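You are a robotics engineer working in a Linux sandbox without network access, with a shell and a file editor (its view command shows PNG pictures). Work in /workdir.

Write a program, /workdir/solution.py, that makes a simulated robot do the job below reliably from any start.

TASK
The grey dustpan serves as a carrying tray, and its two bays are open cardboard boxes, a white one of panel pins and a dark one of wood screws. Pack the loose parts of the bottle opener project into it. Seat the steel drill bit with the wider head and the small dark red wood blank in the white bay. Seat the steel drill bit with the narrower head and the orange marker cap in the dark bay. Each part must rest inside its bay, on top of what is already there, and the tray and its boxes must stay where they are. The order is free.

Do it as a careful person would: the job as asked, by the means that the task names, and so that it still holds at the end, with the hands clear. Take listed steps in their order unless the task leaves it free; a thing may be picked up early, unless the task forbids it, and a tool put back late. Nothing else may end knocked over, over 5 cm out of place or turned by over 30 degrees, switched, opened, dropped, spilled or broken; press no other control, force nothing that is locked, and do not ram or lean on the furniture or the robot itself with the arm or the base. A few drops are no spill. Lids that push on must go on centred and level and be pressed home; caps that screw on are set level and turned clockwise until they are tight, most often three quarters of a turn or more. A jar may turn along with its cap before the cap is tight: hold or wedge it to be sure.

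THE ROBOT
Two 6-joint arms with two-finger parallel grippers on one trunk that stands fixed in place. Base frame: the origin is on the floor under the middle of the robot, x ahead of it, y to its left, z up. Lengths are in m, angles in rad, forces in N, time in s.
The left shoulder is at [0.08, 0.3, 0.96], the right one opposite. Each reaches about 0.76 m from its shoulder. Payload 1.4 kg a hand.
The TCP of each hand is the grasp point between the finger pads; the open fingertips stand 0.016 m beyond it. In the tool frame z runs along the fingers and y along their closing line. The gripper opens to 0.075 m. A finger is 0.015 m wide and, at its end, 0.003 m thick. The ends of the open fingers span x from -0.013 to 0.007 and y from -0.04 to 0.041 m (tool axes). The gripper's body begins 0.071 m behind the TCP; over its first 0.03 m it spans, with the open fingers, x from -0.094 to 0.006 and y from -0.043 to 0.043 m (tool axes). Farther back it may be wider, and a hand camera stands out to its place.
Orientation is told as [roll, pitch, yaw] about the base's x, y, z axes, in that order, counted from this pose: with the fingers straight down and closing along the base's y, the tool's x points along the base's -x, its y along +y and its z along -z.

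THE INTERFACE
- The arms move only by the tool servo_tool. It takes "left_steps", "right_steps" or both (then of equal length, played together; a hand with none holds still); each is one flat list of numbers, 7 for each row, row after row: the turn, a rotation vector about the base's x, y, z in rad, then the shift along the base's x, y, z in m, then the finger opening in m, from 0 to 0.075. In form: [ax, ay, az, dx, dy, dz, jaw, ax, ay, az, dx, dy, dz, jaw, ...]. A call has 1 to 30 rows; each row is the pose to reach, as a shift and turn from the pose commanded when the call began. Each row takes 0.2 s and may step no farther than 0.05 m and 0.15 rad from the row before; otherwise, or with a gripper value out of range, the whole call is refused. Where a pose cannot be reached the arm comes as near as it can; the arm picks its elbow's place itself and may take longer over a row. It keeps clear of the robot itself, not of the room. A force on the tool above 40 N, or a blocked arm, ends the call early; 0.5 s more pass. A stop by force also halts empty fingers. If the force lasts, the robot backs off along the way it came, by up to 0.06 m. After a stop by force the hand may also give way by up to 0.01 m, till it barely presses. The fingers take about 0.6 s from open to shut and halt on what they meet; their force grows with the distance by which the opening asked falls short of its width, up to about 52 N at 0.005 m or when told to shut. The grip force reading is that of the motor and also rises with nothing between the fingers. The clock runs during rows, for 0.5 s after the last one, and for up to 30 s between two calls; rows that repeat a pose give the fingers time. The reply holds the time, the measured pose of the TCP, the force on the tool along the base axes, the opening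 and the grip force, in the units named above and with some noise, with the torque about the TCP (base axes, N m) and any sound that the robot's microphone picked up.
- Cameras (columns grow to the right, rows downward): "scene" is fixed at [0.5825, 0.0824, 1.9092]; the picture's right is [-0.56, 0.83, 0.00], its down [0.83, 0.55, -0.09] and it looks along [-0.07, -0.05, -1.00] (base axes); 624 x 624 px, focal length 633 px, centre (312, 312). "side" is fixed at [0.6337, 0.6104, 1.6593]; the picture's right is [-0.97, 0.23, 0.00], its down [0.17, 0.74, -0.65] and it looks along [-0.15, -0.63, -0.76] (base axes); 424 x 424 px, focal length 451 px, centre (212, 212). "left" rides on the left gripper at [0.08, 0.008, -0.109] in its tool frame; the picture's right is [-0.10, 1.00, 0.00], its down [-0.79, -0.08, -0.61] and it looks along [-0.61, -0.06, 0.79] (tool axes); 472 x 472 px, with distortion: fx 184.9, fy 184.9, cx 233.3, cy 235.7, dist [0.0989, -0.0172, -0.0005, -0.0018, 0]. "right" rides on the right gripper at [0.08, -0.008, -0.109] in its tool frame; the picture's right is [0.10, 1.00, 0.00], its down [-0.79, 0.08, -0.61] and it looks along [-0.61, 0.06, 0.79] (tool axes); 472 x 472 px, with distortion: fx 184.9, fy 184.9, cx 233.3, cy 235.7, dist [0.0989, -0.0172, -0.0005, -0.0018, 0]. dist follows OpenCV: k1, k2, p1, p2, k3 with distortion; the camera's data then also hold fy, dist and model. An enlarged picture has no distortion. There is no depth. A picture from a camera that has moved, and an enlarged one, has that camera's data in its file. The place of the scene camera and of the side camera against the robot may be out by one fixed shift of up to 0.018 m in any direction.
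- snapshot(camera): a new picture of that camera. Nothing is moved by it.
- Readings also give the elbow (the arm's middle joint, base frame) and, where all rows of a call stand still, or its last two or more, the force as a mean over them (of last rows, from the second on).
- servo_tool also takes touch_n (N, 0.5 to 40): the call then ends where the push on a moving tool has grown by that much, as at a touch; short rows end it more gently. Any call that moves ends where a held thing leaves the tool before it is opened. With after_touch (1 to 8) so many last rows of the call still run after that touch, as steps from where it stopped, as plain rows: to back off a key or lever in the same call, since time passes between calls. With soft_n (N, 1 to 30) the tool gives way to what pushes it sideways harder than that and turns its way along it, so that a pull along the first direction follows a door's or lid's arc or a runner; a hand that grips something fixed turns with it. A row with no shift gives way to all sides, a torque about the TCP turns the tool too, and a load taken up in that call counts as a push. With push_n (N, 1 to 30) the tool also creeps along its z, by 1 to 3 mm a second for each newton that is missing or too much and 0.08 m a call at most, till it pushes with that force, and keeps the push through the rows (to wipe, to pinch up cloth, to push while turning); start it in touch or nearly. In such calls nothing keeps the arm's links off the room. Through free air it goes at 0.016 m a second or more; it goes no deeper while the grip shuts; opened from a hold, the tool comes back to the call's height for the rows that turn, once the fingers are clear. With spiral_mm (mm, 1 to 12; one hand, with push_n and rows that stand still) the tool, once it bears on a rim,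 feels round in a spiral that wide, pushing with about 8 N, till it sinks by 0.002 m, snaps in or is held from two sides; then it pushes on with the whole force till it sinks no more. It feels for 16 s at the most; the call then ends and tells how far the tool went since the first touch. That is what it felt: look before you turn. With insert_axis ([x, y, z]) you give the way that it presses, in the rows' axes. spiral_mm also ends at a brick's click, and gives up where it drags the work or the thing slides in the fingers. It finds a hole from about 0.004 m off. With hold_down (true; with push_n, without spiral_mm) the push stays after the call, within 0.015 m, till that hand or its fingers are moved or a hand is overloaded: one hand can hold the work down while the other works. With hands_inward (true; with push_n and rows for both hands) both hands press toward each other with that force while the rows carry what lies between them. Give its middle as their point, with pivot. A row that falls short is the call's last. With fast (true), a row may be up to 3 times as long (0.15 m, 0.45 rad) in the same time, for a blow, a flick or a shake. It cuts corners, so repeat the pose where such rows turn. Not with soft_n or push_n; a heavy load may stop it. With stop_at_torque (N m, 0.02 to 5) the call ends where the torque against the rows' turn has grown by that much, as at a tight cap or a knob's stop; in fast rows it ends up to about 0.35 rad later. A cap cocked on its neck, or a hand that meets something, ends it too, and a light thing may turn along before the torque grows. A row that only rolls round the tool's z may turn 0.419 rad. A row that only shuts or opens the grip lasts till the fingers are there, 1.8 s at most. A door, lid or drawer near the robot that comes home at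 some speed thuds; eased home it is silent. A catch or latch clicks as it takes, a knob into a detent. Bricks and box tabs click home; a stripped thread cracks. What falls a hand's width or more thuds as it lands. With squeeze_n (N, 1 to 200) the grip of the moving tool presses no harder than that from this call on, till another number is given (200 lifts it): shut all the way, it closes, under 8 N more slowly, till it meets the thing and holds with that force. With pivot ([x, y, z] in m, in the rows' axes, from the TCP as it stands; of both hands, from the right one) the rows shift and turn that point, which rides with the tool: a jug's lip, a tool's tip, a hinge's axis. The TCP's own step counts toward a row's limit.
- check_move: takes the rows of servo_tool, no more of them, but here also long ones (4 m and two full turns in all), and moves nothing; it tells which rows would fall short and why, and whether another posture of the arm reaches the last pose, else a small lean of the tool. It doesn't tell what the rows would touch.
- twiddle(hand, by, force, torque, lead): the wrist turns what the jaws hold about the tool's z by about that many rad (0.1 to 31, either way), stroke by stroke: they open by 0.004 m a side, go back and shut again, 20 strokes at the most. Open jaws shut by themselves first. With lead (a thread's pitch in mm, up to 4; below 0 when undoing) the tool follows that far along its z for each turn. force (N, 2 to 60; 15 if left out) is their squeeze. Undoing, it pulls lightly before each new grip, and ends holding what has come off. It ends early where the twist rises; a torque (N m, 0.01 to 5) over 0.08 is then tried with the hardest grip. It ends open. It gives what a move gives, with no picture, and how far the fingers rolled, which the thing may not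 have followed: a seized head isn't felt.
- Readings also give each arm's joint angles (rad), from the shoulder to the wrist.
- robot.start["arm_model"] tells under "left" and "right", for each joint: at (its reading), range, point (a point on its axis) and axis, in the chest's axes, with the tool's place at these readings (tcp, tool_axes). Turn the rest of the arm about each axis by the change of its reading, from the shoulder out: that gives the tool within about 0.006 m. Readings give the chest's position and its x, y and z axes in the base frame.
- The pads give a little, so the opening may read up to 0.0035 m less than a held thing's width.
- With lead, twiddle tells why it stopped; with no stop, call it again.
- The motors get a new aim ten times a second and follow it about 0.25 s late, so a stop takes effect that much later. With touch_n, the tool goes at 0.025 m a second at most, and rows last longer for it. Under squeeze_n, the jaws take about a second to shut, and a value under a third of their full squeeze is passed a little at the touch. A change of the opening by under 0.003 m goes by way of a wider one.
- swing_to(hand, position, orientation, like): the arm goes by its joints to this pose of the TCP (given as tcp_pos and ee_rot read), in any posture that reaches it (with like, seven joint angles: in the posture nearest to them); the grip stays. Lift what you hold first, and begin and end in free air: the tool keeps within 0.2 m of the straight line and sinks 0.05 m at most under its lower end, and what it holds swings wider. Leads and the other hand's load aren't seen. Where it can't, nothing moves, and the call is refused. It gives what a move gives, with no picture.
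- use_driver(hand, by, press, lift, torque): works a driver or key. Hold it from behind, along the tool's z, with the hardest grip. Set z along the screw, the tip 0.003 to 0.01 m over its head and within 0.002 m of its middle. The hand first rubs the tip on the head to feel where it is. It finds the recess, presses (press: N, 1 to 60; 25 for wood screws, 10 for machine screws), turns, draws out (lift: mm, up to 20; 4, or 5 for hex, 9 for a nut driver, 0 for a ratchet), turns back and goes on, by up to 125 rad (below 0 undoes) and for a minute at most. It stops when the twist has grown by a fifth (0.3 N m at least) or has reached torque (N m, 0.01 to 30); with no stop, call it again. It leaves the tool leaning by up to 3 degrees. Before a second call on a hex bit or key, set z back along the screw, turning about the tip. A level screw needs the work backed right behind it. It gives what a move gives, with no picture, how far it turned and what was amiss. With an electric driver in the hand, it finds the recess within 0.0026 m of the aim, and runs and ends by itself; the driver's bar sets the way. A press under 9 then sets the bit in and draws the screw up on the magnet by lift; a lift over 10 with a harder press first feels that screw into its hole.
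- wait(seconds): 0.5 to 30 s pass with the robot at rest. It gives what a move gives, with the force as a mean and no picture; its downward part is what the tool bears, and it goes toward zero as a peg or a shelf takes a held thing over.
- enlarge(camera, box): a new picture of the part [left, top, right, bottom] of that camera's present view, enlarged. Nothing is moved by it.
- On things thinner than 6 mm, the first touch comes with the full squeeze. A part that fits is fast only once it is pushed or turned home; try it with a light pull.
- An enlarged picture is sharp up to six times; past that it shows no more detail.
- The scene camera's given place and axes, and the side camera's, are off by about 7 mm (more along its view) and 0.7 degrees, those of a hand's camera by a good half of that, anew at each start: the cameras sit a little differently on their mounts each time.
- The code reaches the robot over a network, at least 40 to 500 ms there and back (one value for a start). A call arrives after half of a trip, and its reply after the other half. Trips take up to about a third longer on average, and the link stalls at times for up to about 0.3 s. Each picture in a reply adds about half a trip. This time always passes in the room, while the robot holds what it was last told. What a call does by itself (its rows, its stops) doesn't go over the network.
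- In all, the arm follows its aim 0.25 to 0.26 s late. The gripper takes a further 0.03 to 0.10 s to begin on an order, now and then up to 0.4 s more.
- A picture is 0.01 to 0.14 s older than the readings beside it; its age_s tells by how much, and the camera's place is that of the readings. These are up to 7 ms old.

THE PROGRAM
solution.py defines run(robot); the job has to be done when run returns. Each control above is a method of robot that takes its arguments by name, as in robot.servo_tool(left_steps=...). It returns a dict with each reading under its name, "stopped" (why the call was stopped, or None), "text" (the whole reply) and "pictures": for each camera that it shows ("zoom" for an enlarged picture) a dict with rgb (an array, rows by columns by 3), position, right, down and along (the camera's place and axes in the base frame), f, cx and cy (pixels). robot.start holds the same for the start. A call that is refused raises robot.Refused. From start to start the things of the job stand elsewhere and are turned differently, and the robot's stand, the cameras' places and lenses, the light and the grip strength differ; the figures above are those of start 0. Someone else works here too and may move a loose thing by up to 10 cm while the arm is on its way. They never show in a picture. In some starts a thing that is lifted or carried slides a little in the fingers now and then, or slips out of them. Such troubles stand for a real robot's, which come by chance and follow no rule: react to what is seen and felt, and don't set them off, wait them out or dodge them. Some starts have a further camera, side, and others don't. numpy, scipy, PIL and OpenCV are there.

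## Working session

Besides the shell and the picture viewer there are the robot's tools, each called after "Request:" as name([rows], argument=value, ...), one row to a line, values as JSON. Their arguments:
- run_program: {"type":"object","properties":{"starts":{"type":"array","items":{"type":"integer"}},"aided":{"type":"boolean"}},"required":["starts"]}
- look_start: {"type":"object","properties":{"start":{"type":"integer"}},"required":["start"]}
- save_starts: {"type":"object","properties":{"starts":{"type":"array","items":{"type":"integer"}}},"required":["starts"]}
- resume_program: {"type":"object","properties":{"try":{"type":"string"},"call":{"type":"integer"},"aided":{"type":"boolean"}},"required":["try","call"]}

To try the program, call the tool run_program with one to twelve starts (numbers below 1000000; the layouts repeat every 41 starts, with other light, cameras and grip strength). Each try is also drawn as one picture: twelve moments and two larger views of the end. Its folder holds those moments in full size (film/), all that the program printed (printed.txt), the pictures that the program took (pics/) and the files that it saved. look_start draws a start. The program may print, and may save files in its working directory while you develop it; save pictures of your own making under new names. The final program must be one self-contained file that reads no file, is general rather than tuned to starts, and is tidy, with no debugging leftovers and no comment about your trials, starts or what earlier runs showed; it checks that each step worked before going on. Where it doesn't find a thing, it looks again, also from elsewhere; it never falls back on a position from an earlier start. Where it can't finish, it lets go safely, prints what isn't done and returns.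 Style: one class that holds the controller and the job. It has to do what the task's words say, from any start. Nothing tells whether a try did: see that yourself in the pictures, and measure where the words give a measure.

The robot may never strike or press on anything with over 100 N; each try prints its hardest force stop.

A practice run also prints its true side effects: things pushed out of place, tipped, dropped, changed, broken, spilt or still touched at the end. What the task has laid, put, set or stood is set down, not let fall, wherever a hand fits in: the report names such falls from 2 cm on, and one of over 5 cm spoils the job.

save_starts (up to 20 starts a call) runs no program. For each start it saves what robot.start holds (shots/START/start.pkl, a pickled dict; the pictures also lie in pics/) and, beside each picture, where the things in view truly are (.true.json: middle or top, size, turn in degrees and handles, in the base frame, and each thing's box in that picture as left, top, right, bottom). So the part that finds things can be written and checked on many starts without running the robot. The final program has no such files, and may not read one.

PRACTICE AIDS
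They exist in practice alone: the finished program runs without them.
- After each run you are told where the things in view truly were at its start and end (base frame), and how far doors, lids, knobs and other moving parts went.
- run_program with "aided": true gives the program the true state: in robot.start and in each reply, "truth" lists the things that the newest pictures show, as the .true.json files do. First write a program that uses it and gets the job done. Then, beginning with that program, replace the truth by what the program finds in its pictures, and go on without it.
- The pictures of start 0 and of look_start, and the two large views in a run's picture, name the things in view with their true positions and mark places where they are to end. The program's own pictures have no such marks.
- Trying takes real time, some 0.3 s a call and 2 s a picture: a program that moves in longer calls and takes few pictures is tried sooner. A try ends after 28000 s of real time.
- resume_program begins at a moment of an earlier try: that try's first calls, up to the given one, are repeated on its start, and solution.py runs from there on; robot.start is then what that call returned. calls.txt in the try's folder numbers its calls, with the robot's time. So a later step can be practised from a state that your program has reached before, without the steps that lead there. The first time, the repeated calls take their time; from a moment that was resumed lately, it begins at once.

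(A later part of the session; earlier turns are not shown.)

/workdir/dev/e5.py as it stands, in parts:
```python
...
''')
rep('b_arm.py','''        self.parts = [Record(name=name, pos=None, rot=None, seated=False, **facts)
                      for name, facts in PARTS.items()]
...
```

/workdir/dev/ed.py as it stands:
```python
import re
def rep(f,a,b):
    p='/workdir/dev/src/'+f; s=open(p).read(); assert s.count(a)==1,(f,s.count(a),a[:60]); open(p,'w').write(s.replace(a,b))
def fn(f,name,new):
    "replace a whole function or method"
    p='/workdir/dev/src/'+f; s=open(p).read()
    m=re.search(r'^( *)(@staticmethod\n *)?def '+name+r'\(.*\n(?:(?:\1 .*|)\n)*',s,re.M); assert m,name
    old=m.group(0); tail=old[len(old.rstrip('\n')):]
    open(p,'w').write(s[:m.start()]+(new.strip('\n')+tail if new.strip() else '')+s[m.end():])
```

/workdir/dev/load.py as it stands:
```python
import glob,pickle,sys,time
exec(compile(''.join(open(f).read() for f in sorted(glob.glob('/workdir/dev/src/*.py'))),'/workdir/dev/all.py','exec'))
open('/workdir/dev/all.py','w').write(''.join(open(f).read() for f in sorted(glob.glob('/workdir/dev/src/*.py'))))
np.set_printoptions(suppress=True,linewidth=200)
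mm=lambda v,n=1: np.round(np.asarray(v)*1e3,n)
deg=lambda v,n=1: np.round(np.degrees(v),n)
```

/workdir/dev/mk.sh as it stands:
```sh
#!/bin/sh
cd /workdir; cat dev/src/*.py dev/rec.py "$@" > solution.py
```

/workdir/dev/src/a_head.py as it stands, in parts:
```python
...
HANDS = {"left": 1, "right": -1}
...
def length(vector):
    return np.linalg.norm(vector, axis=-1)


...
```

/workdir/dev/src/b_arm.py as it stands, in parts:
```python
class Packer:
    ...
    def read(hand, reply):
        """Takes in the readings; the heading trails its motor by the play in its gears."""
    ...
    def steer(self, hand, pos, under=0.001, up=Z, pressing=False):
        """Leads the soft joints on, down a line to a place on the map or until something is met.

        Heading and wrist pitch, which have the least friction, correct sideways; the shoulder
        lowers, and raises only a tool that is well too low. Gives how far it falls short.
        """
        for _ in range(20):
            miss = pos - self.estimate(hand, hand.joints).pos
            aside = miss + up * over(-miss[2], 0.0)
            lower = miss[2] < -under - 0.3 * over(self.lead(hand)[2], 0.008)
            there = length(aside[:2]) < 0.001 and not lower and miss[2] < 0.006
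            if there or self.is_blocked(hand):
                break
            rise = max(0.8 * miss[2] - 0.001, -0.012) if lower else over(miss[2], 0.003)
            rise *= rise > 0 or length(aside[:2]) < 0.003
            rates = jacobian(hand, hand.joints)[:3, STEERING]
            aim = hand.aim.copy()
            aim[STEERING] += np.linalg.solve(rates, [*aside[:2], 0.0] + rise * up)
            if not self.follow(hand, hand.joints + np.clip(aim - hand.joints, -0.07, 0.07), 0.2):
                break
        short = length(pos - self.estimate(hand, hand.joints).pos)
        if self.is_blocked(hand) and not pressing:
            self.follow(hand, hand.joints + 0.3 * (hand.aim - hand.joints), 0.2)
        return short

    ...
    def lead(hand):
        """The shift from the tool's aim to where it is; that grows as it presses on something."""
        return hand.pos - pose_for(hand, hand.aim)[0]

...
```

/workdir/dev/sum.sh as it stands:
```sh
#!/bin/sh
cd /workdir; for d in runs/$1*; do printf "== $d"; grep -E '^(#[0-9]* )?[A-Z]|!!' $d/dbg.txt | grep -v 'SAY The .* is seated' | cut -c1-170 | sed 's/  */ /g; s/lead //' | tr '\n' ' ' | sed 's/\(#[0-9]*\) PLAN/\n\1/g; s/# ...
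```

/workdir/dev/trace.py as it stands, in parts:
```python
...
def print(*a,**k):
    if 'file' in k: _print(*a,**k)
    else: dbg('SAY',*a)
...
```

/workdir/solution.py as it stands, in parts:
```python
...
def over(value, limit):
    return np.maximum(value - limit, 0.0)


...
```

```bash
cd /workdir/dev && cat tr.py; cat > t42.py <<'E'
from load import *
import sys
for f in sorted(glob.glob('/workdir/runs/%s*/rec.pkl'%sys.argv[1])):
    D=pickle.load(open(f,'rb')); cmd={h:np.array(D['start'][h+'_tcp_pos']) for h in HANDS}; out=[]
    for i,(n,kw,r) in enumerate(D['calls'],1):
        if n!='servo_tool': continue
        for h in HANDS:
            if h+'_steps' in kw:
                rows=np.reshape(kw[h+'_steps'],(-1,7)); cmd[h]=cmd[h]+rows[-1,3:6]; l=np.array(r[h+'_tcp_pos'])-cmd[h]
                if length(l[:2])>.0125 or l[2]>.0165: out.append('#%d%s%s z%.3f n%d'%(i,h[0],mm(l,0),r[h+'_tcp_pos'][2],len(rows)))
    print(f[14:-8],*out[:12])
E
python t42.py 016; python t42.py 017
```

```text
# per-call trace: tr.py TAG hand part from to
from load import *
NAMES={'wide':'35 mm Forstner bit','wood':'red hardwood blank','narr':'20 mm Forstner bit','mark':'orange marker cap'}
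D=pickle.load(open(glob.glob(f'../runs/*{sys.argv[1]}/rec.pkl')[0],'rb')); h=sys.argv[2]; T={}; aim=np.array(D['start'][h+'_tcp_pos'])
I=lambda v:'['+' '.join('%d'%round(x) for x in np.ravel(v))+']'
for i,(n,kw,r) in enumerate(D['calls'],1):
    new={t['name']:t for t in r.get('truth') or []}; T.update(new)
    if h+'_steps' in kw: aim=aim+kw[h+'_steps'][-4:-1]
    if int(sys.argv[4])<=i<=int(sys.argv[5]) and h+'_steps' in kw:
        b='box of panel pins' if sys.argv[3] in('wide','wood') else 'box of wood screws'; p=np.array(r[h+'_tcp_pos'])
        print(i,len(kw[h+'_steps'])//7,'step',I(mm(kw[h+'_steps'][-4:-1])),'tcp',I(mm(p)),'-aim',I(mm(p-aim)),'w',mm(r[h+'_gripper_width']),'F',I(r[h+'_force']),'part',I(mm(T[NAMES[sys.argv[3]]]['centre'])),'box',I(mm(T[b]['centre'][:2])),'' if b in new else 'old')
016_start43
016_start45
016_start49
016_start52 #73l[-3. 13. -5.] z0.948 n1 #74l[-2. 15. -8.] z0.945 n1 #75l[-2. 17. -8.] z0.945 n1 #76l[-2. 18. -8.] z0.945 n1 #77l[-2. 19. -8.] z0.945 n1
016_start53
016_start54
016_start57
016_start58
017_start49 #94l[-3. 12. -2.] z0.939 n1
017_start53
017_start59
```

```bash
cd /workdir/dev && python tr.py 016_start52 left wide 60 82; sed -n 17,33p ../runs/016_start52/dbg.txt;  python tr.py 017_start49 left wood 88 97
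```

```text
60 1 step [2 -1 -4] tcp [627 10 986] -aim [-5 4 -7] w 8.6 F [-4 2 -1] part [632 -4 985] box [620 0] 
65 1 step [0 3 0] tcp [628 11 985] -aim [-4 2 -7] w 8.6 F [-7 4 -4] part [632 -4 985] box [620 0] 
66 1 step [0 3 0] tcp [628 13 986] -aim [-4 0 -7] w 8.6 F [-1 0 -1] part [632 -4 985] box [620 0] 
67 3 step [0 0 -12] tcp [628 13 981] -aim [-4 0 0] w 8.6 F [0 -1 2] part [632 -4 981] box [620 0] 
68 3 step [0 -2 -12] tcp [627 13 965] -aim [-4 2 -4] w 8.6 F [1 -1 0] part [632 -4 963] box [620 0] 
69 1 step [0 -3 0] tcp [628 10 962] -aim [-4 2 -6] w 8.6 F [-8 6 -4] part [633 -5 961] box [620 0] 
70 3 step [-1 -6 -12] tcp [628 8 953] -aim [-3 6 -3] w 8.6 F [-2 0 0] part [633 -6 952] box [620 0] 
71 1 step [-1 -3 0] tcp [627 7 951] -aim [-3 8 -5] w 8.6 F [-4 3 -1] part [633 -7 950] box [620 0] 
72 2 step [0 -4 -4] tcp [627 6 949] -aim [-2 11 -4] w 8.6 F [1 1 0] part [633 -7 948] box [620 0] 
73 1 step [0 -3 0] tcp [626 5 948] -aim [-3 13 -5] w 8.6 F [1 0 -1] part [632 -8 946] box [620 0] 
74 1 step [0 -2 0] tcp [627 5 945] -aim [-2 15 -8] w 8.6 F [2 1 0] part [633 -8 944] box [620 0] 
75 1 step [0 -2 0] tcp [627 4 945] -aim [-2 16 -8] w 8.6 F [0 4 0] part [633 -8 944] box [620 0] 
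76 1 step [0 -2 0] tcp [627 4 945] -aim [-2 18 -8] w 8.6 F [-5 4 -2] part [633 -9 944] box [620 0] 
77 1 step [0 -1 0] tcp [627 4 945] -aim [-2 18 -8] w 8.6 F [-8 8 -2] part [633 -9 943] box [620 0] 
79 3 step [0 0 0] tcp [629 -11 954] -aim [0 4 1] w 15.5 F [9 -5 1] part [640 -9 919] box [621 -1] 
80 7 step [-16 8 26] tcp [616 -5 971] -aim [4 2 -8] w 15.5 F [12 -7 3] part [640 -9 919] box [621 -1] 
81 7 step [-3 2 50] tcp [610 -4 1016] -aim [1 1 -13] w 15.5 F [-1 1 -2] part [640 -9 919] box [621 -1] 
#37 PLAN wide [-32 158 912]t99 l 0 1 9 tilt [30] [-4 -6 -6] [14 -24 -48]
#38   jaw 75.0 74.9 moved [-1.1 0.0 -0.7]
#40   sight l True 0.91 [0.6 0.5 -1.1] [0.2 -0.0 0.2]
#40   fit wide 0.62 [-2.9 2.2 0.0] [-0.6]
#42   steer 1 [0.7 -0.3 0.8] lead [5] 
#43   sight l True 0.90 [-0.4 -0.3 -0.0] [-0.0 -0.1 -0.0]
#43   fit wide 0.65 [-0.2 0.3 0.0] [0.5]
#44   jaw 26.0 25.9 moved [0.1 0.2 -0.5]
#48   steer 4 [-0.2 -0.0 -1.4] lead [10] 
#49   jaw 0.0 8.6 moved [3.4 -0.7 1.7]
#52   picked [-35 159 937]t97
#54   sight l True 0.94 [1.1 0.5 -2.4] [0.0 0.3 0.0]
#60   steer 2 [0.2 0.2 0.1] lead [-7] [12 -4 985]t109
#61   sight l True 0.90 [-0.4 0.4 0.6] [-0.3 0.1 -0.7]
#77   steer 13 [-0.0 -0.7 2.6] lead [-8] [13 -9 943]t112
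#79   jaw 16.0 15.5 moved [2.4 -14.3 8.9]
#82 placed [19 -8 919]t99
88 3 step [-1 -4 -12] tcp [527 114 945] -aim [-2 5 -1] w 9.0 F [-3 2 0] part [662 230 910] box [520 100] 
89 2 step [0 -3 -5] tcp [527 113 941] -aim [-2 7 1] w 9.0 F [0 1 1] part [662 230 910] box [520 100] 
90 1 step [0 -2 0] tcp [527 113 941] -aim [-2 8 1] w 9.0 F [0 2 1] part [662 230 910] box [520 100] 
91 1 step [0 -1 0] tcp [526 113 940] -aim [-3 9 0] w 9.0 F [-3 5 0] part [662 230 910] box [520 100] 
92 1 step [0 -1 0] tcp [526 113 940] -aim [-3 10 0] w 9.0 F [0 3 -1] part [662 230 910] box [520 100] 
93 1 step [0 -1 0] tcp [526 112 940] -aim [-3 12 0] w 9.0 F [-4 4 -2] part [662 230 910] box [520 100] 
94 1 step [0 -1 0] tcp [527 112 939] -aim [-3 12 -2] w 9.0 F [0 2 0] part [662 230 910] box [520 100] 
95 3 step [0 0 0] tcp [530 104 940] -aim [0 4 0] w 15.9 F [2 -1 1] part [662 230 910] box [520 100] 
96 7 step [-8 2 32] tcp [524 105 963] -aim [1 3 -9] w 15.9 F [8 -2 0] part [662 230 910] box [520 100] 
97 4 step [-1 1 24] tcp [523 105 988] -aim [2 2 -9] w 15.9 F [-2 1 -3] part [662 230 910] box [520 100] 
```

```bash
cd /workdir/dev && python - <<'E'
from ed import *
rep('b_arm.py','''            lower = miss[2] < -under - 0.3 * over(self.lead(hand)[2], 0.008)
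            there = length(aside[:2]) < 0.001 and not lower and miss[2] < 0.006
''','''            lead = self.lead(hand)
            leeway = [0.001, under] + 0.3 * over(np.r_[length(lead[:2]), lead[2]], 0.008)
            lower = miss[2] < -leeway[1]
            there = length(aside[:2]) < leeway[0] and not lower and miss[2] < 0.006
''')
E
./mk.sh dev/trace.py && cd .. && python -c "import ast;ast.parse(open('solution.py').read())"
```

```text
(no output)
```

Request:
run_program(starts=[82,83,84,85,86,87,88,89,90,91])

```text
start 82: the program ran to its end; ended at 366 s after 210 calls; force stops 0; side effects: none; picture: runs/019_start82/film.png
truly, at the start (base frame, m): 35 mm Forstner bit middle [0.638, 0.208, 0.912], turned -90.0 degrees; box of panel pins middle [0.67, 0.05, 0.93], turned -90.0 degrees; red hardwood blank middle [0.674, 0.327, 0.91], turned 24.0 degrees; 20 mm Forstner bit middle [0.683, -0.181, 0.908], turned -90.0 degrees; box of wood screws middle [0.67, -0.063, 0.93], turned -90.0 degrees; orange marker cap middle [0.571, -0.206, 0.906], turned 0.0 degrees; black marker cap middle [0.632, -0.374, 0.907], turned -167.0 degrees; black marker middle [0.646, -0.432, 0.906], turned -167.0 degrees; wax tin middle [0.682, 0.45, 0.916], turned -90.0 degrees; wax tin lid middle [0.682, 0.45, 0.931], turned -90.0 degrees; top tool unit drawer middle [0.759, -0.31, 0.779], slid to 0.0 (shut 0.0, open 0.475); dustpan middle [0.632, -0.001, 0.932], turned 0.0 degrees; right finish cupboard door middle [0.561, 0.171, 0.511], turned to 0.0 degrees (shut 0.0, open 108.0); second tool unit drawer middle [0.759, -0.31, 0.635], slid to 0.0 (shut 0.0, open 0.475)
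truly, at the end (base frame, m): 35 mm Forstner bit middle [0.681, 0.042, 0.919], turned -16.0 degrees; box of panel pins middle [0.671, 0.05, 0.93], turned -90.0 degrees; red hardwood blank middle [0.681, 0.031, 0.932], turned -103.0 degrees; 20 mm Forstner bit middle [0.692, -0.061, 0.915], turned -12.0 degrees; box of wood screws middle [0.669, -0.063, 0.93], turned -90.0 degrees; orange marker cap middle [0.651, -0.048, 0.913], turned 177.0 degrees; black marker cap middle [0.632, -0.374, 0.907], turned -167.0 degrees; black marker middle [0.646, -0.432, 0.906], turned -167.0 degrees; wax tin lid middle [0.682, 0.45, 0.931], turned -90.0 degrees; wax tin middle [0.682, 0.45, 0.916], turned -90.0 degrees
truly, parts that move: top tool unit drawer slides from 0 (shut) to 475 (open) mm: 0 at the start, 0 to 0 on the way, 0 at the end; right finish cupboard door turns from 0 (shut) to 108 (open) degrees: 0 at the start, 0 to 0 on the way, 0 at the end; second tool unit drawer slides from 0 (shut) to 475 (open) mm: 0 at the start, 0 to 0 on the way, 0 at the end

start 83: the program ran to its end; ended at 288 s after 215 calls; force stops 0; side effects: none; picture: runs/019_start83/film.png
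truly, at the start (base frame, m): 35 mm Forstner bit middle [0.588, 0.108, 0.912], turned -90.0 degrees; box of panel pins middle [0.62, -0.05, 0.93], turned -90.0 degrees; red hardwood blank middle [0.597, 0.193, 0.91], turned 71.0 degrees; 20 mm Forstner bit middle [0.633, -0.281, 0.908], turned -90.0 degrees; box of wood screws middle [0.62, -0.163, 0.93], turned -90.0 degrees; orange marker cap middle [0.521, -0.306, 0.906], turned 0.0 degrees; wax tin middle [0.632, 0.35, 0.916], turned -90.0 degrees; wax tin lid middle [0.632, 0.35, 0.931], turned -90.0 degrees; black marker cap middle [0.582, -0.474, 0.907], turned -167.0 degrees; dustpan middle [0.582, -0.101, 0.932], turned 0.0 degrees; black marker middle [0.596, -0.532, 0.906], turned -167.0 degrees; top tool unit drawer middle [0.709, -0.41, 0.779], slid to 0.0 (shut 0.0, open 0.475); cotton rag middle [0.645, 0.558, 0.901], its own corners [[0.532, 0.647, 0.901], [0.554, 0.451, 0.901], [0.751, 0.472, 0.901], [0.729, 0.668, 0.901]], 100% lying open; left finish cupboard door middle [0.511, 0.409, 0.511], turned to 0.0 degrees (shut 0.0, open 108.0); second tool unit drawer middle [0.709, -0.41, 0.635], slid to 0.0 (shut 0.0, open 0.475); battery charger middle [0.842, -0.32, 0.92], turned -90.0 degrees
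truly, at the end (base frame, m): 35 mm Forstner bit middle [0.638, -0.059, 0.919], turned -15.0 degrees; box of panel pins middle [0.621, -0.052, 0.93], turned -90.0 degrees; red hardwood blank middle [0.607, -0.068, 0.918], turned 100.0 degrees; 20 mm Forstner bit middle [0.62, -0.173, 0.914], turned -162.0 degrees; box of wood screws middle [0.62, -0.164, 0.93], turned -90.0 degrees; orange marker cap middle [0.632, -0.162, 0.914], turned 11.0 degrees; black marker cap middle [0.582, -0.474, 0.907], turned -167.0 degrees; wax tin lid middle [0.632, 0.35, 0.931], turned -90.0 degrees; wax tin middle [0.632, 0.35, 0.916], turned -90.0 degrees; black marker middle [0.596, -0.532, 0.906], turned -167.0 degrees; cotton rag middle [0.645, 0.558, 0.901], its own corners [[0.532, 0.647, 0.901], [0.554, 0.451, 0.901], [0.751, 0.472, 0.901], [0.729, 0.668, 0.901]], 100% lying open; dustpan middle [0.582, -0.101, 0.932], turned 0.0 degrees
truly, parts that move: top tool unit drawer slides from 0 (shut) to 475 (open) mm: 0 at the start, 0 to 0 on the way, 0 at the end; left finish cupboard door turns from 0 (shut) to 108 (open) degrees: 0 at the start, 0 to 0 on the way, 0 at the end; second tool unit drawer slides from 0 (shut) to 475 (open) mm: 0 at the start, 0 to 0 on the way, 0 at the end; right finish cupboard door turns from 0 (shut) to 108 (open) degrees: 0 at the start, 0 to 0 on the way, 0 at the end

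start 84: the program ran to its end; ended at 278 s after 210 calls; force stops 0; side effects: none; picture: runs/019_start84/film.png
truly, at the start (base frame, m): 35 mm Forstner bit middle [0.538, 0.208, 0.912], turned -90.0 degrees; box of panel pins middle [0.57, 0.05, 0.93], turned -90.0 degrees; red hardwood blank middle [0.507, 0.314, 0.91], turned 59.0 degrees; 20 mm Forstner bit middle [0.583, -0.181, 0.908], turned -90.0 degrees; box of wood screws middle [0.57, -0.063, 0.93], turned -90.0 degrees; orange marker cap middle [0.471, -0.206, 0.906], turned 0.0 degrees; black marker cap middle [0.532, -0.374, 0.907], turned -167.0 degrees; black marker middle [0.546, -0.432, 0.906], turned -167.0 degrees; wax tin middle [0.582, 0.45, 0.916], turned -90.0 degrees; wax tin lid middle [0.582, 0.45, 0.931], turned -90.0 degrees; top tool unit drawer middle [0.659, -0.31, 0.779], slid to 0.0 (shut 0.0, open 0.475); dustpan middle [0.532, -0.001, 0.932], turned 0.0 degrees; right finish cupboard door middle [0.461, 0.171, 0.511], turned to 0.0 degrees (shut 0.0, open 108.0); second tool unit drawer middle [0.659, -0.31, 0.635], slid to 0.0 (shut 0.0, open 0.475)
truly, at the end (base frame, m): 35 mm Forstner bit middle [0.59, 0.047, 0.919], turned -36.0 degrees; box of panel pins middle [0.57, 0.05, 0.93], turned -90.0 degrees; red hardwood blank middle [0.561, 0.032, 0.918], turned -82.0 degrees; 20 mm Forstner bit middle [0.562, -0.071, 0.914], turned -160.0 degrees; box of wood screws middle [0.57, -0.063, 0.93], turned -90.0 degrees; orange marker cap middle [0.581, -0.07, 0.913], turned 10.0 degrees; black marker cap middle [0.532, -0.374, 0.907], turned -167.0 degrees; black marker middle [0.546, -0.432, 0.906], turned -167.0 degrees; wax tin lid middle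 [0.582, 0.45, 0.931], turned -90.0 degrees; wax tin middle [0.582, 0.45, 0.916], turned -90.0 degrees; cotton rag middle [0.595, 0.658, 0.901], its own corners [[0.482, 0.747, 0.901], [0.504, 0.551, 0.901], [0.701, 0.572, 0.901], [0.679, 0.768, 0.901]], 100% lying open; top tool unit drawer middle [0.659, -0.31, 0.779], slid to 0.0 (shut 0.0, open 0.475)
truly, parts that move: top tool unit drawer slides from 0 (shut) to 475 (open) mm: 0 at the start, 0 to 0 on the way, 0 at the end; right finish cupboard door turns from 0 (shut) to 108 (open) degrees: 0 at the start, 0 to 0 on the way, 0 at the end; second tool unit drawer slides from 0 (shut) to 475 (open) mm: 0 at the start, 0 to 0 on the way, 0 at the end

start 85: the program ran to its end; ended at 356 s after 226 calls; force stops 0; side effects: none; picture: runs/019_start85/film.png
truly, at the start (base frame, m): 35 mm Forstner bit middle [0.488, 0.258, 0.912], turned -90.0 degrees; box of panel pins middle [0.52, 0.1, 0.93], turned -90.0 degrees; red hardwood blank middle [0.698, 0.268, 0.91], turned 26.0 degrees; 20 mm Forstner bit middle [0.533, -0.131, 0.908], turned -90.0 degrees; box of wood screws middle [0.52, -0.013, 0.93], turned -90.0 degrees; orange marker cap middle [0.421, -0.156, 0.906], turned 0.0 degrees; black marker cap middle [0.482, -0.324, 0.907], turned -167.0 degrees; black marker middle [0.496, -0.382, 0.906], turned -167.0 degrees; wax tin middle [0.532, 0.5, 0.916], turned -90.0 degrees; wax tin lid middle [0.532, 0.5, 0.931], turned -90.0 degrees; top tool unit drawer middle [0.609, -0.26, 0.779], slid to 0.0 (shut 0.0, open 0.475); dustpan middle [0.482, 0.049, 0.932], turned 0.0 degrees; second tool unit drawer middle [0.609, -0.26, 0.635], slid to 0.0 (shut 0.0, open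 0.475); right finish cupboard door middle [0.411, 0.221, 0.511], turned to 0.0 degrees (shut 0.0, open 108.0)
truly, at the end (base frame, m): 35 mm Forstner bit middle [0.54, 0.094, 0.919], turned -21.0 degrees; box of panel pins middle [0.522, 0.1, 0.93], turned -90.0 degrees; red hardwood blank middle [0.511, 0.081, 0.918], turned -83.0 degrees; 20 mm Forstner bit middle [0.526, -0.007, 0.914], turned 154.0 degrees; box of wood screws middle [0.52, -0.013, 0.93], turned -90.0 degrees; orange marker cap middle [0.52, 0.006, 0.922], turned -122.0 degrees; black marker cap middle [0.482, -0.324, 0.907], turned -167.0 degrees; black marker middle [0.496, -0.382, 0.906], turned -167.0 degrees; wax tin lid middle [0.532, 0.5, 0.931], turned -90.0 degrees; wax tin middle [0.532, 0.5, 0.916], turned -90.0 degrees; top tool unit drawer middle [0.609, -0.26, 0.779], slid to 0.0 (shut 0.0, open 0.475); dustpan middle [0.482, 0.049, 0.932], turned 0.0 degrees; cotton rag middle [0.545, 0.708, 0.901], its own corners [[0.432, 0.797, 0.901], [0.454, 0.601, 0.901], [0.651, 0.622, 0.901], [0.629, 0.818, 0.901]], 100% lying open
truly, parts that move: top tool unit drawer slides from 0 (shut) to 475 (open) mm: 0 at the start, 0 to 0 on the way, 0 at the end; second tool unit drawer slides from 0 (shut) to 475 (open) mm: 0 at the start, 0 to 0 on the way, 0 at the end; right finish cupboard door turns from 0 (shut) to 108 (open) degrees: 0 at the start, 0 to 0 on the way, 0 at the end

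start 86: the program ran to its end; ended at 274 s after 223 calls; force stops 0; side effects: none; picture: runs/019_start86/film.png
truly, at the start (base frame, m): 35 mm Forstner bit middle [0.588, 0.158, 0.912], turned -90.0 degrees; box of panel pins middle [0.62, 0.0, 0.93], turned -90.0 degrees; red hardwood blank middle [0.583, 0.267, 0.91], turned 76.0 degrees; 20 mm Forstner bit middle [0.633, -0.231, 0.908], turned -90.0 degrees; box of wood screws middle [0.62, -0.113, 0.93], turned -90.0 degrees; orange marker cap middle [0.521, -0.256, 0.906], turned 0.0 degrees; black marker cap middle [0.582, -0.424, 0.907], turned -167.0 degrees; wax tin middle [0.632, 0.4, 0.916], turned -90.0 degrees; wax tin lid middle [0.632, 0.4, 0.931], turned -90.0 degrees; black marker middle [0.596, -0.482, 0.906], turned -167.0 degrees; top tool unit drawer middle [0.709, -0.36, 0.779], slid to 0.0 (shut 0.0, open 0.475); dustpan middle [0.582, -0.051, 0.932], turned 0.0 degrees; cotton rag middle [0.645, 0.608, 0.901], its own corners [[0.532, 0.697, 0.901], [0.554, 0.501, 0.901], [0.751, 0.522, 0.901], [0.729, 0.718, 0.901]], 100% lying open; second tool unit drawer middle [0.709, -0.36, 0.635], slid to 0.0 (shut 0.0, open 0.475); left finish cupboard door middle [0.511, 0.459, 0.511], turned to 0.0 degrees (shut 0.0, open 108.0); right finish cupboard door middle [0.511, 0.121, 0.511], turned to 0.0 degrees (shut 0.0, open 108.0)
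truly, at the end (base frame, m): 35 mm Forstner bit middle [0.638, -0.007, 0.919], turned -24.0 degrees; box of panel pins middle [0.62, 0.0, 0.93], turned -90.0 degrees; red hardwood blank middle [0.618, -0.009, 0.917], turned 96.0 degrees; 20 mm Forstner bit middle [0.624, -0.119, 0.914], turned -161.0 degrees; box of wood screws middle [0.62, -0.113, 0.93], turned -90.0 degrees; orange marker cap middle [0.646, -0.108, 0.913], turned 179.0 degrees; black marker cap middle [0.582, -0.424, 0.907], turned -167.0 degrees; black marker middle [0.596, -0.482, 0.906], turned -167.0 degrees; wax tin lid middle [0.632, 0.4, 0.931], turned -90.0 degrees; wax tin middle [0.632, 0.4, 0.916], turned -90.0 degrees
truly, parts that move: top tool unit drawer slides from 0 (shut) to 475 (open) mm: 0 at the start, 0 to 0 on the way, 0 at the end; second tool unit drawer slides from 0 (shut) to 475 (open) mm: 0 at the start, 0 to 0 on the way, 0 at the end; left finish cupboard door turns from 0 (shut) to 108 (open) degrees: 0 at the start, 0 to 0 on the way, 0 at the end; right finish cupboard door turns from 0 (shut) to 108 (open) degrees: 0 at the start, 0 to 0 on the way, 0 at the end

start 87: the program ran to its end; ended at 273 s after 217 calls; force stops 0; side effects: none; picture: runs/019_start87/film.png
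truly, at the start (base frame, m): 35 mm Forstner bit middle [0.588, 0.158, 0.912], turned -90.0 degrees; box of panel pins middle [0.62, 0.0, 0.93], turned -90.0 degrees; red hardwood blank middle [0.648, 0.305, 0.91], turned -131.0 degrees; 20 mm Forstner bit middle [0.633, -0.231, 0.908], turned -90.0 degrees; box of wood screws middle [0.62, -0.113, 0.93], turned -90.0 degrees; orange marker cap middle [0.521, -0.256, 0.906], turned 0.0 degrees; black marker cap middle [0.582, -0.424, 0.907], turned -167.0 degrees; wax tin middle [0.632, 0.4, 0.916], turned -90.0 degrees; wax tin lid middle [0.632, 0.4, 0.931], turned -90.0 degrees; black marker middle [0.596, -0.482, 0.906], turned -167.0 degrees; dustpan middle [0.582, -0.051, 0.932], turned 0.0 degrees; top tool unit drawer middle [0.709, -0.36, 0.779], slid to 0.0 (shut 0.0, open 0.475); cotton rag middle [0.645, 0.608, 0.901], its own corners [[0.532, 0.697, 0.901], [0.554, 0.501, 0.901], [0.751, 0.522, 0.901], [0.729, 0.718, 0.901]], 100% lying open; second tool unit drawer middle [0.709, -0.36, 0.635], slid to 0.0 (shut 0.0, open 0.475); left finish cupboard door middle [0.511, 0.459, 0.511], turned to 0.0 degrees (shut 0.0, open 108.0); right finish cupboard door middle [0.511, 0.121, 0.511], turned to 0.0 degrees (shut 0.0, open 108.0)
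truly, at the end (base frame, m): 35 mm Forstner bit middle [0.638, -0.004, 0.919], turned -1.0 degrees; box of panel pins middle [0.622, 0.0, 0.93], turned -89.0 degrees; red hardwood blank middle [0.613, -0.014, 0.918], turned 92.0 degrees; 20 mm Forstner bit middle [0.643, -0.11, 0.915], turned 2.0 degrees; box of wood screws middle [0.62, -0.113, 0.93], turned -90.0 degrees; orange marker cap middle [0.595, -0.104, 0.913], turned 180.0 degrees; black marker cap middle [0.582, -0.424, 0.907], turned -167.0 degrees; black marker middle [0.596, -0.482, 0.906], turned -167.0 degrees; wax tin lid middle [0.632, 0.4, 0.931], turned -90.0 degrees; wax tin middle [0.632, 0.4, 0.916], turned -90.0 degrees; cotton rag middle [0.645, 0.608, 0.901], its own corners [[0.532, 0.697, 0.901], [0.554, 0.501, 0.901], [0.751, 0.522, 0.901], [0.729, 0.718, 0.901]], 100% lying open
truly, parts that move: top tool unit drawer slides from 0 (shut) to 475 (open) mm: 0 at the start, 0 to 0 on the way, 0 at the end; second tool unit drawer slides from 0 (shut) to 475 (open) mm: 0 at the start, 0 to 0 on the way, 0 at the end; left finish cupboard door turns from 0 (shut) to 108 (open) degrees: 0 at the start, 0 to 0 on the way, 0 at the end; right finish cupboard door turns from 0 (shut) to 108 (open) degrees: 0 at the start, 0 to 0 on the way, 0 at the end

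start 88: the program ran to its end; ended at 300 s after 226 calls; force stops 0; side effects: none; picture: runs/019_start88/film.png
truly, at the start (base frame, m): 35 mm Forstner bit middle [0.588, 0.208, 0.912], turned -90.0 degrees; box of panel pins middle [0.62, 0.05, 0.93], turned -90.0 degrees; red hardwood blank middle [0.677, 0.355, 0.91], turned -24.0 degrees; 20 mm Forstner bit middle [0.633, -0.181, 0.908], turned -90.0 degrees; box of wood screws middle [0.62, -0.063, 0.93], turned -90.0 degrees; orange marker cap middle [0.521, -0.206, 0.906], turned 0.0 degrees; black marker cap middle [0.582, -0.374, 0.907], turned -167.0 degrees; black marker middle [0.596, -0.432, 0.906], turned -167.0 degrees; wax tin middle [0.632, 0.45, 0.916], turned -90.0 degrees; wax tin lid middle [0.632, 0.45, 0.931], turned -90.0 degrees; top tool unit drawer middle [0.709, -0.31, 0.779], slid to 0.0 (shut 0.0, open 0.475); dustpan middle [0.582, -0.001, 0.932], turned 0.0 degrees; second tool unit drawer middle [0.709, -0.31, 0.635], slid to 0.0 (shut 0.0, open 0.475); right finish cupboard door middle [0.511, 0.171, 0.511], turned to 0.0 degrees (shut 0.0, open 108.0); cotton rag middle [0.645, 0.658, 0.901], its own corners [[0.532, 0.747, 0.901], [0.554, 0.551, 0.901], [0.751, 0.572, 0.901], [0.729, 0.768, 0.901]], 100% lying open; left finish cupboard door middle [0.511, 0.509, 0.511], turned to 0.0 degrees (shut 0.0, open 108.0)
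truly, at the end (base frame, m): 35 mm Forstner bit middle [0.643, 0.046, 0.919], turned -133.0 degrees; box of panel pins middle [0.625, 0.051, 0.93], turned -85.0 degrees; red hardwood blank middle [0.635, 0.032, 0.928], turned -86.0 degrees; 20 mm Forstner bit middle [0.645, -0.063, 0.915], turned -2.0 degrees; box of wood screws middle [0.621, -0.063, 0.93], turned -90.0 degrees; orange marker cap middle [0.614, -0.057, 0.914], turned 1.0 degrees; black marker cap middle [0.582, -0.374, 0.907], turned -167.0 degrees; black marker middle [0.596, -0.432, 0.906], turned -167.0 degrees; wax tin lid middle [0.632, 0.45, 0.931], turned -90.0 degrees; wax tin middle [0.632, 0.45, 0.916], turned -90.0 degrees
truly, parts that move: top tool unit drawer slides from 0 (shut) to 475 (open) mm: 0 at the start, 0 to 0 on the way, 0 at the end; second tool unit drawer slides from 0 (shut) to 475 (open) mm: 0 at the start, 0 to 0 on the way, 0 at the end; right finish cupboard door turns from 0 (shut) to 108 (open) degrees: 0 at the start, 0 to 0 on the way, 0 at the end; left finish cupboard door turns from 0 (shut) to 108 (open) degrees: 0 at the start, 0 to 0 on the way, 0 at the end

start 89: the program ran to its end; ended at 329 s after 267 calls; force stops 0; side effects: none; picture: runs/019_start89/film.png
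truly, at the start (base frame, m): 35 mm Forstner bit middle [0.638, 0.108, 0.912], turned -90.0 degrees; box of panel pins middle [0.67, -0.05, 0.93], turned -90.0 degrees; red hardwood blank middle [0.555, 0.103, 0.91], turned -64.0 degrees; 20 mm Forstner bit middle [0.683, -0.281, 0.908], turned -90.0 degrees; box of wood screws middle [0.67, -0.163, 0.93], turned -90.0 degrees; orange marker cap middle [0.571, -0.306, 0.906], turned 0.0 degrees; wax tin middle [0.682, 0.35, 0.916], turned -90.0 degrees; black marker cap middle [0.632, -0.474, 0.907], turned -167.0 degrees; wax tin lid middle [0.682, 0.35, 0.931], turned -90.0 degrees; dustpan middle [0.632, -0.101, 0.932], turned 0.0 degrees; black marker middle [0.646, -0.532, 0.906], turned -167.0 degrees; cotton rag middle [0.695, 0.558, 0.901], its own corners [[0.582, 0.647, 0.901], [0.604, 0.451, 0.901], [0.801, 0.472, 0.901], [0.779, 0.668, 0.901]], 100% lying open; top tool unit drawer middle [0.759, -0.41, 0.779], slid to 0.0 (shut 0.0, open 0.475); left finish cupboard door middle [0.561, 0.409, 0.511], turned to 0.0 degrees (shut 0.0, open 108.0)
truly, at the end (base frame, m): 35 mm Forstner bit middle [0.663, -0.052, 0.919], turned 177.0 degrees; box of panel pins middle [0.67, -0.052, 0.93], turned -90.0 degrees; red hardwood blank middle [0.681, -0.065, 0.917], turned -85.0 degrees; 20 mm Forstner bit middle [0.693, -0.164, 0.915], turned -7.0 degrees; box of wood screws middle [0.67, -0.164, 0.93], turned -90.0 degrees; orange marker cap middle [0.651, -0.155, 0.913], turned -173.0 degrees; black marker cap middle [0.632, -0.474, 0.907], turned -167.0 degrees; wax tin lid middle [0.682, 0.35, 0.931], turned -90.0 degrees; black marker middle [0.646, -0.532, 0.906], turned -167.0 degrees; wax tin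 middle [0.682, 0.35, 0.916], turned -90.0 degrees
truly, parts that move: top tool unit drawer slides from 0 (shut) to 475 (open) mm: 0 at the start, 0 to 0 on the way, 0 at the end; left finish cupboard door turns from 0 (shut) to 108 (open) degrees: 0 at the start, 0 to 0 on the way, 0 at the end; second tool unit drawer slides from 0 (shut) to 475 (open) mm: 0 at the start, 0 to 0 on the way, 0 at the end; right finish cupboard door turns from 0 (shut) to 108 (open) degrees: 0 at the start, 0 to 0 on the way, 0 at the end
solution.py:1132: RuntimeWarning: invalid value encountered in divide
  edges=edges * weights / (edges ** 2 * weights).sum())

start 90: the program ran to its end; ended at 253 s after 211 calls; force stops 0; side effects: none; picture: runs/019_start90/film.png
truly, at the start (base frame, m): 35 mm Forstner bit middle [0.488, 0.258, 0.912], turned -90.0 degrees; box of panel pins middle [0.52, 0.1, 0.93], turned -90.0 degrees; red hardwood blank middle [0.662, 0.23, 0.91], turned 90.0 degrees; 20 mm Forstner bit middle [0.533, -0.131, 0.908], turned -90.0 degrees; box of wood screws middle [0.52, -0.013, 0.93], turned -90.0 degrees; orange marker cap middle [0.421, -0.156, 0.906], turned 0.0 degrees; black marker cap middle [0.482, -0.324, 0.907], turned -167.0 degrees; black marker middle [0.496, -0.382, 0.906], turned -167.0 degrees; wax tin middle [0.532, 0.5, 0.916], turned -90.0 degrees; wax tin lid middle [0.532, 0.5, 0.931], turned -90.0 degrees; top tool unit drawer middle [0.609, -0.26, 0.779], slid to 0.0 (shut 0.0, open 0.475); dustpan middle [0.482, 0.049, 0.932], turned 0.0 degrees; second tool unit drawer middle [0.609, -0.26, 0.635], slid to 0.0 (shut 0.0, open 0.475); right finish cupboard door middle [0.411, 0.221, 0.511],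 turned to 0.0 degrees (shut 0.0, open 108.0)
truly, at the end (base frame, m): 35 mm Forstner bit middle [0.54, 0.094, 0.919], turned -20.0 degrees; box of panel pins middle [0.52, 0.099, 0.93], turned -90.0 degrees; red hardwood blank middle [0.508, 0.087, 0.918], turned 74.0 degrees; 20 mm Forstner bit middle [0.528, -0.017, 0.915], turned -122.0 degrees; box of wood screws middle [0.52, -0.014, 0.93], turned -90.0 degrees; orange marker cap middle [0.546, -0.004, 0.913], turned -180.0 degrees; black marker cap middle [0.482, -0.324, 0.907], turned -167.0 degrees; black marker middle [0.496, -0.382, 0.906], turned -167.0 degrees; wax tin lid middle [0.532, 0.5, 0.931], turned -90.0 degrees; wax tin middle [0.532, 0.5, 0.916], turned -90.0 degrees; top tool unit drawer middle [0.609, -0.26, 0.779], slid to 0.0 (shut 0.0, open 0.475); dustpan middle [0.482, 0.049, 0.932], turned 0.0 degrees; cotton rag middle [0.545, 0.708, 0.901], its own corners [[0.432, 0.797, 0.901], [0.454, 0.601, 0.901], [0.651, 0.622, 0.901], [0.629, 0.818, 0.901]], 100% lying open
truly, parts that move: top tool unit drawer slides from 0 (shut) to 475 (open) mm: 0 at the start, 0 to 0 on the way, 0 at the end; second tool unit drawer slides from 0 (shut) to 475 (open) mm: 0 at the start, 0 to 0 on the way, 0 at the end; right finish cupboard door turns from 0 (shut) to 108 (open) degrees: 0 at the start, 0 to 0 on the way, 0 at the end

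start 91: the program ran to its end; ended at 377 s after 238 calls; force stops 0; side effects: none; picture: runs/019_start91/film.png
truly, at the start (base frame, m): 35 mm Forstner bit middle [0.538, 0.208, 0.912], turned -90.0 degrees; box of panel pins middle [0.57, 0.05, 0.93], turned -90.0 degrees; red hardwood blank middle [0.651, 0.212, 0.91], turned 118.0 degrees; 20 mm Forstner bit middle [0.583, -0.181, 0.908], turned -90.0 degrees; box of wood screws middle [0.57, -0.063, 0.93], turned -90.0 degrees; orange marker cap middle [0.471, -0.206, 0.906], turned 0.0 degrees; black marker cap middle [0.532, -0.374, 0.907], turned -167.0 degrees; black marker middle [0.546, -0.432, 0.906], turned -167.0 degrees; wax tin middle [0.582, 0.45, 0.916], turned -90.0 degrees; wax tin lid middle [0.582, 0.45, 0.931], turned -90.0 degrees; top tool unit drawer middle [0.659, -0.31, 0.779], slid to 0.0 (shut 0.0, open 0.475); dustpan middle [0.532, -0.001, 0.932], turned 0.0 degrees; right finish cupboard door middle [0.461, 0.171, 0.511], turned to 0.0 degrees (shut 0.0, open 108.0); second tool unit drawer middle [0.659, -0.31, 0.635], slid to 0.0 (shut 0.0, open 0.475)
truly, at the end (base frame, m): 35 mm Forstner bit middle [0.582, 0.042, 0.919], turned -153.0 degrees; box of panel pins middle [0.571, 0.05, 0.93], turned -90.0 degrees; red hardwood blank middle [0.569, 0.03, 0.928], turned 84.0 degrees; 20 mm Forstner bit middle [0.568, -0.072, 0.914], turned -160.0 degrees; box of wood screws middle [0.57, -0.063, 0.93], turned -90.0 degrees; orange marker cap middle [0.585, -0.058, 0.913], turned 5.0 degrees; black marker cap middle [0.532, -0.374, 0.907], turned -167.0 degrees; black marker middle [0.546, -0.432, 0.906], turned -167.0 degrees; wax tin lid middle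 [0.582, 0.45, 0.931], turned -90.0 degrees; wax tin middle [0.582, 0.45, 0.916], turned -90.0 degrees; cotton rag middle [0.595, 0.658, 0.901], its own corners [[0.482, 0.747, 0.901], [0.504, 0.551, 0.901], [0.701, 0.572, 0.901], [0.679, 0.768, 0.901]], 100% lying open; top tool unit drawer middle [0.659, -0.31, 0.779], slid to 0.0 (shut 0.0, open 0.475)
truly, parts that move: top tool unit drawer slides from 0 (shut) to 475 (open) mm: 0 at the start, 0 to 0 on the way, 0 at the end; right finish cupboard door turns from 0 (shut) to 108 (open) degrees: 0 at the start, 0 to 0 on the way, 0 at the end; second tool unit drawer slides from 0 (shut) to 475 (open) mm: 0 at the start, 0 to 0 on the way, 0 at the end
```

```bash
cd /workdir && dev/sum.sh 019 | sed 's/LETGO *SEATED [^]]*\]//g'
```

```text
== runs/019_start82
#42 wide l w10 2 10 tilt [30] [-3 -7 -6] [14 -22 -45]   
#84 wood l w21 3 10 tilt [36] [-11 -7 -3] [180 13 45] #112 SLID 0.67 2.2 [1]    
#132 narr r w10 5 8 tilt [45] [5 -8 -12] [172 -27 54]   
#177 mark r w52 3 5 tilt [20] [2 -11 -12] [3 -1 -36] #192 SLID 0.72 14.0 [54]  #192 REPLAN 100 [7 4 -25] [24 4 18] #195 SLID 0.78 7.6 [-4]  #200 NO SIGHT r   CPU 43 
== runs/019_start83
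#43 wide l w10 1 14 tilt [26] [-4 3 -2] [-15 -22 -46]   
#90 wood l w56 4 8 tilt [40] [-10 -1 -1] [-10 -2 -20] #114 NO SIGHT l   
#129 narr r w10 1 5 tilt [28] [-6 -2 -18] [17 -30 -26]   
#172 mark r w13 0 3 tilt [4] [0 -10 -20] [-2 8 -24]   CPU 41 
== runs/019_start84
#43 wide l w10 1 5 tilt [30] [-7 -7 -18] [14 -28 -32]   
#93 wood l w21 1 7 tilt [40] [-14 -7 -12] [4 8 -10]   
#130 narr r w10 1 5 tilt [24] [-5 -3 -18] [16 -30 -22]   
#173 mark r w13 0 3 tilt [4] [-10 -6 -21] [194 17 20]   CPU 43 
== runs/019_start85
#42 wide l w10 1 4 tilt [30] [-7 -6 -20] [15 -28 -27]   
#100 wood l w21 3 6 tilt [52] [-13 -6 -12] [1 -2 -9]   
#142 narr r w10 1 4 tilt [36] [6 -4 -20] [165 -29 27]   
#190 mark r w13 0 2 tilt [0] [3 -6 -21] [14 3 -18]   CPU 44 
== runs/019_start86
#43 wide l w10 1 9 tilt [30] [-5 -9 -6] [11 -24 -48]   
#94 wood l w56 4 10 tilt [40] [-10 -3 -3] [168 5 14]   
#131 narr r w10 1 6 tilt [32] [-5 -3 -17] [18 -30 -31]   
#178 mark r w13 1 4 tilt [16] [6 -10 -15] [177 -15 31]   CPU 42 
== runs/019_start87
#42 wide l w10 1 9 tilt [30] [-4 -5 -6] [15 -23 -46]   
#99 wood l w21 2 10 tilt [48] [-13 -7 -2] [2 2 -25]   
#133 narr r w10 1 6 tilt [36] [5 -8 -16] [172 -29 34]   
#176 mark r w13 0 4 tilt [8] [2 -10 -16] [179 -9 29] #198 SLID 0.70 2.6 [1]    CPU 41 
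== runs/019_start88
#43 wide l w10 1 7 tilt [30] [-6 -6 -9] [16 -26 -42]   
#94 wood l w21 1 9 tilt [40] [-13 -8 -6] [0 5 -22]   
#141 narr r w10 2 8 tilt [32] [5 -9 -14] [180 -30 39]   
#184 mark r w13 0 5 tilt [8] [4 -10 -12] [4 8 -33]   CPU 42 
== runs/019_start89
#43 wide l w10 2 16 tilt [38] [0 -7 4] [8 -6 -50] #80 LEAD [5 -1 27] #81 BLOCKED 6 [12.9] [2 0 9]  #93 LEAD [5 0 23] #94 BLOCKED 6 [13.3] [3 0 8]    
#107 wood r w56 4 9 tilt [48] [-11 -4 -1] [170 2 15] #131 NO SIGHT r   
#145 narr r w10 3 6 tilt [41] [5 -6 -13] [168 -26 48]   
#194 mark r w52 3 3 tilt [20] [4 -8 -16] [186 2 29] #210 SLID nan 12.6 [-47]  SAY Setback (marker cap): how it sits in the fingers isn't to be seen LETGO  #227 FOUND mark True [-102 -146 907] t90  
#227 mark r w52 3 4 tilt [20] [2 -10 -15] [4 -1 -30] #245 SLID 0.74 21.7 [-14]    CPU 48 
== runs/019_start90
#42 wide l w10 1 4 tilt [30] [-7 -5 -19] [15 -28 -19]   
#92 wood l w56 4 12 tilt [44] [-10 -10 -1] [176 1 0] #109 NO SIGHT l 0.26 [9.5 6.2 -8.3] [0.0 -1.4 -0.7]   
#130 narr r w10 0 5 tilt [16] [-4 -2 -16] [18 -29 -16]   
#171 mark r w13 0 2 tilt [4] [7 -9 -22] [187 -3 17]   CPU 42 
== runs/019_start91
#42 wide l w10 1 6 tilt [30] [-6 -7 -14] [14 -30 -36]   
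#92 wood l w21 77 7 tilt [52] [-17 -4 -15] [10 -23 -23] #92 PULL 5 4.0 [-40 5 0] #105 LEAD [7 -1 20] #105 BLOCKED 5 [7.8] [7 -1 20]  #111 FOUND wood True [40 163 911] t90  
#113 wood l w21 2 7 tilt [48] [-12 -8 -12] [180 4 16]   
#156 narr r w10 1 5 tilt [24] [-6 -6 -18] [13 -30 -24]   
#199 mark r w13 0 3 tilt [4] [6 -9 -18] [188 -6 24]   CPU 47 
```

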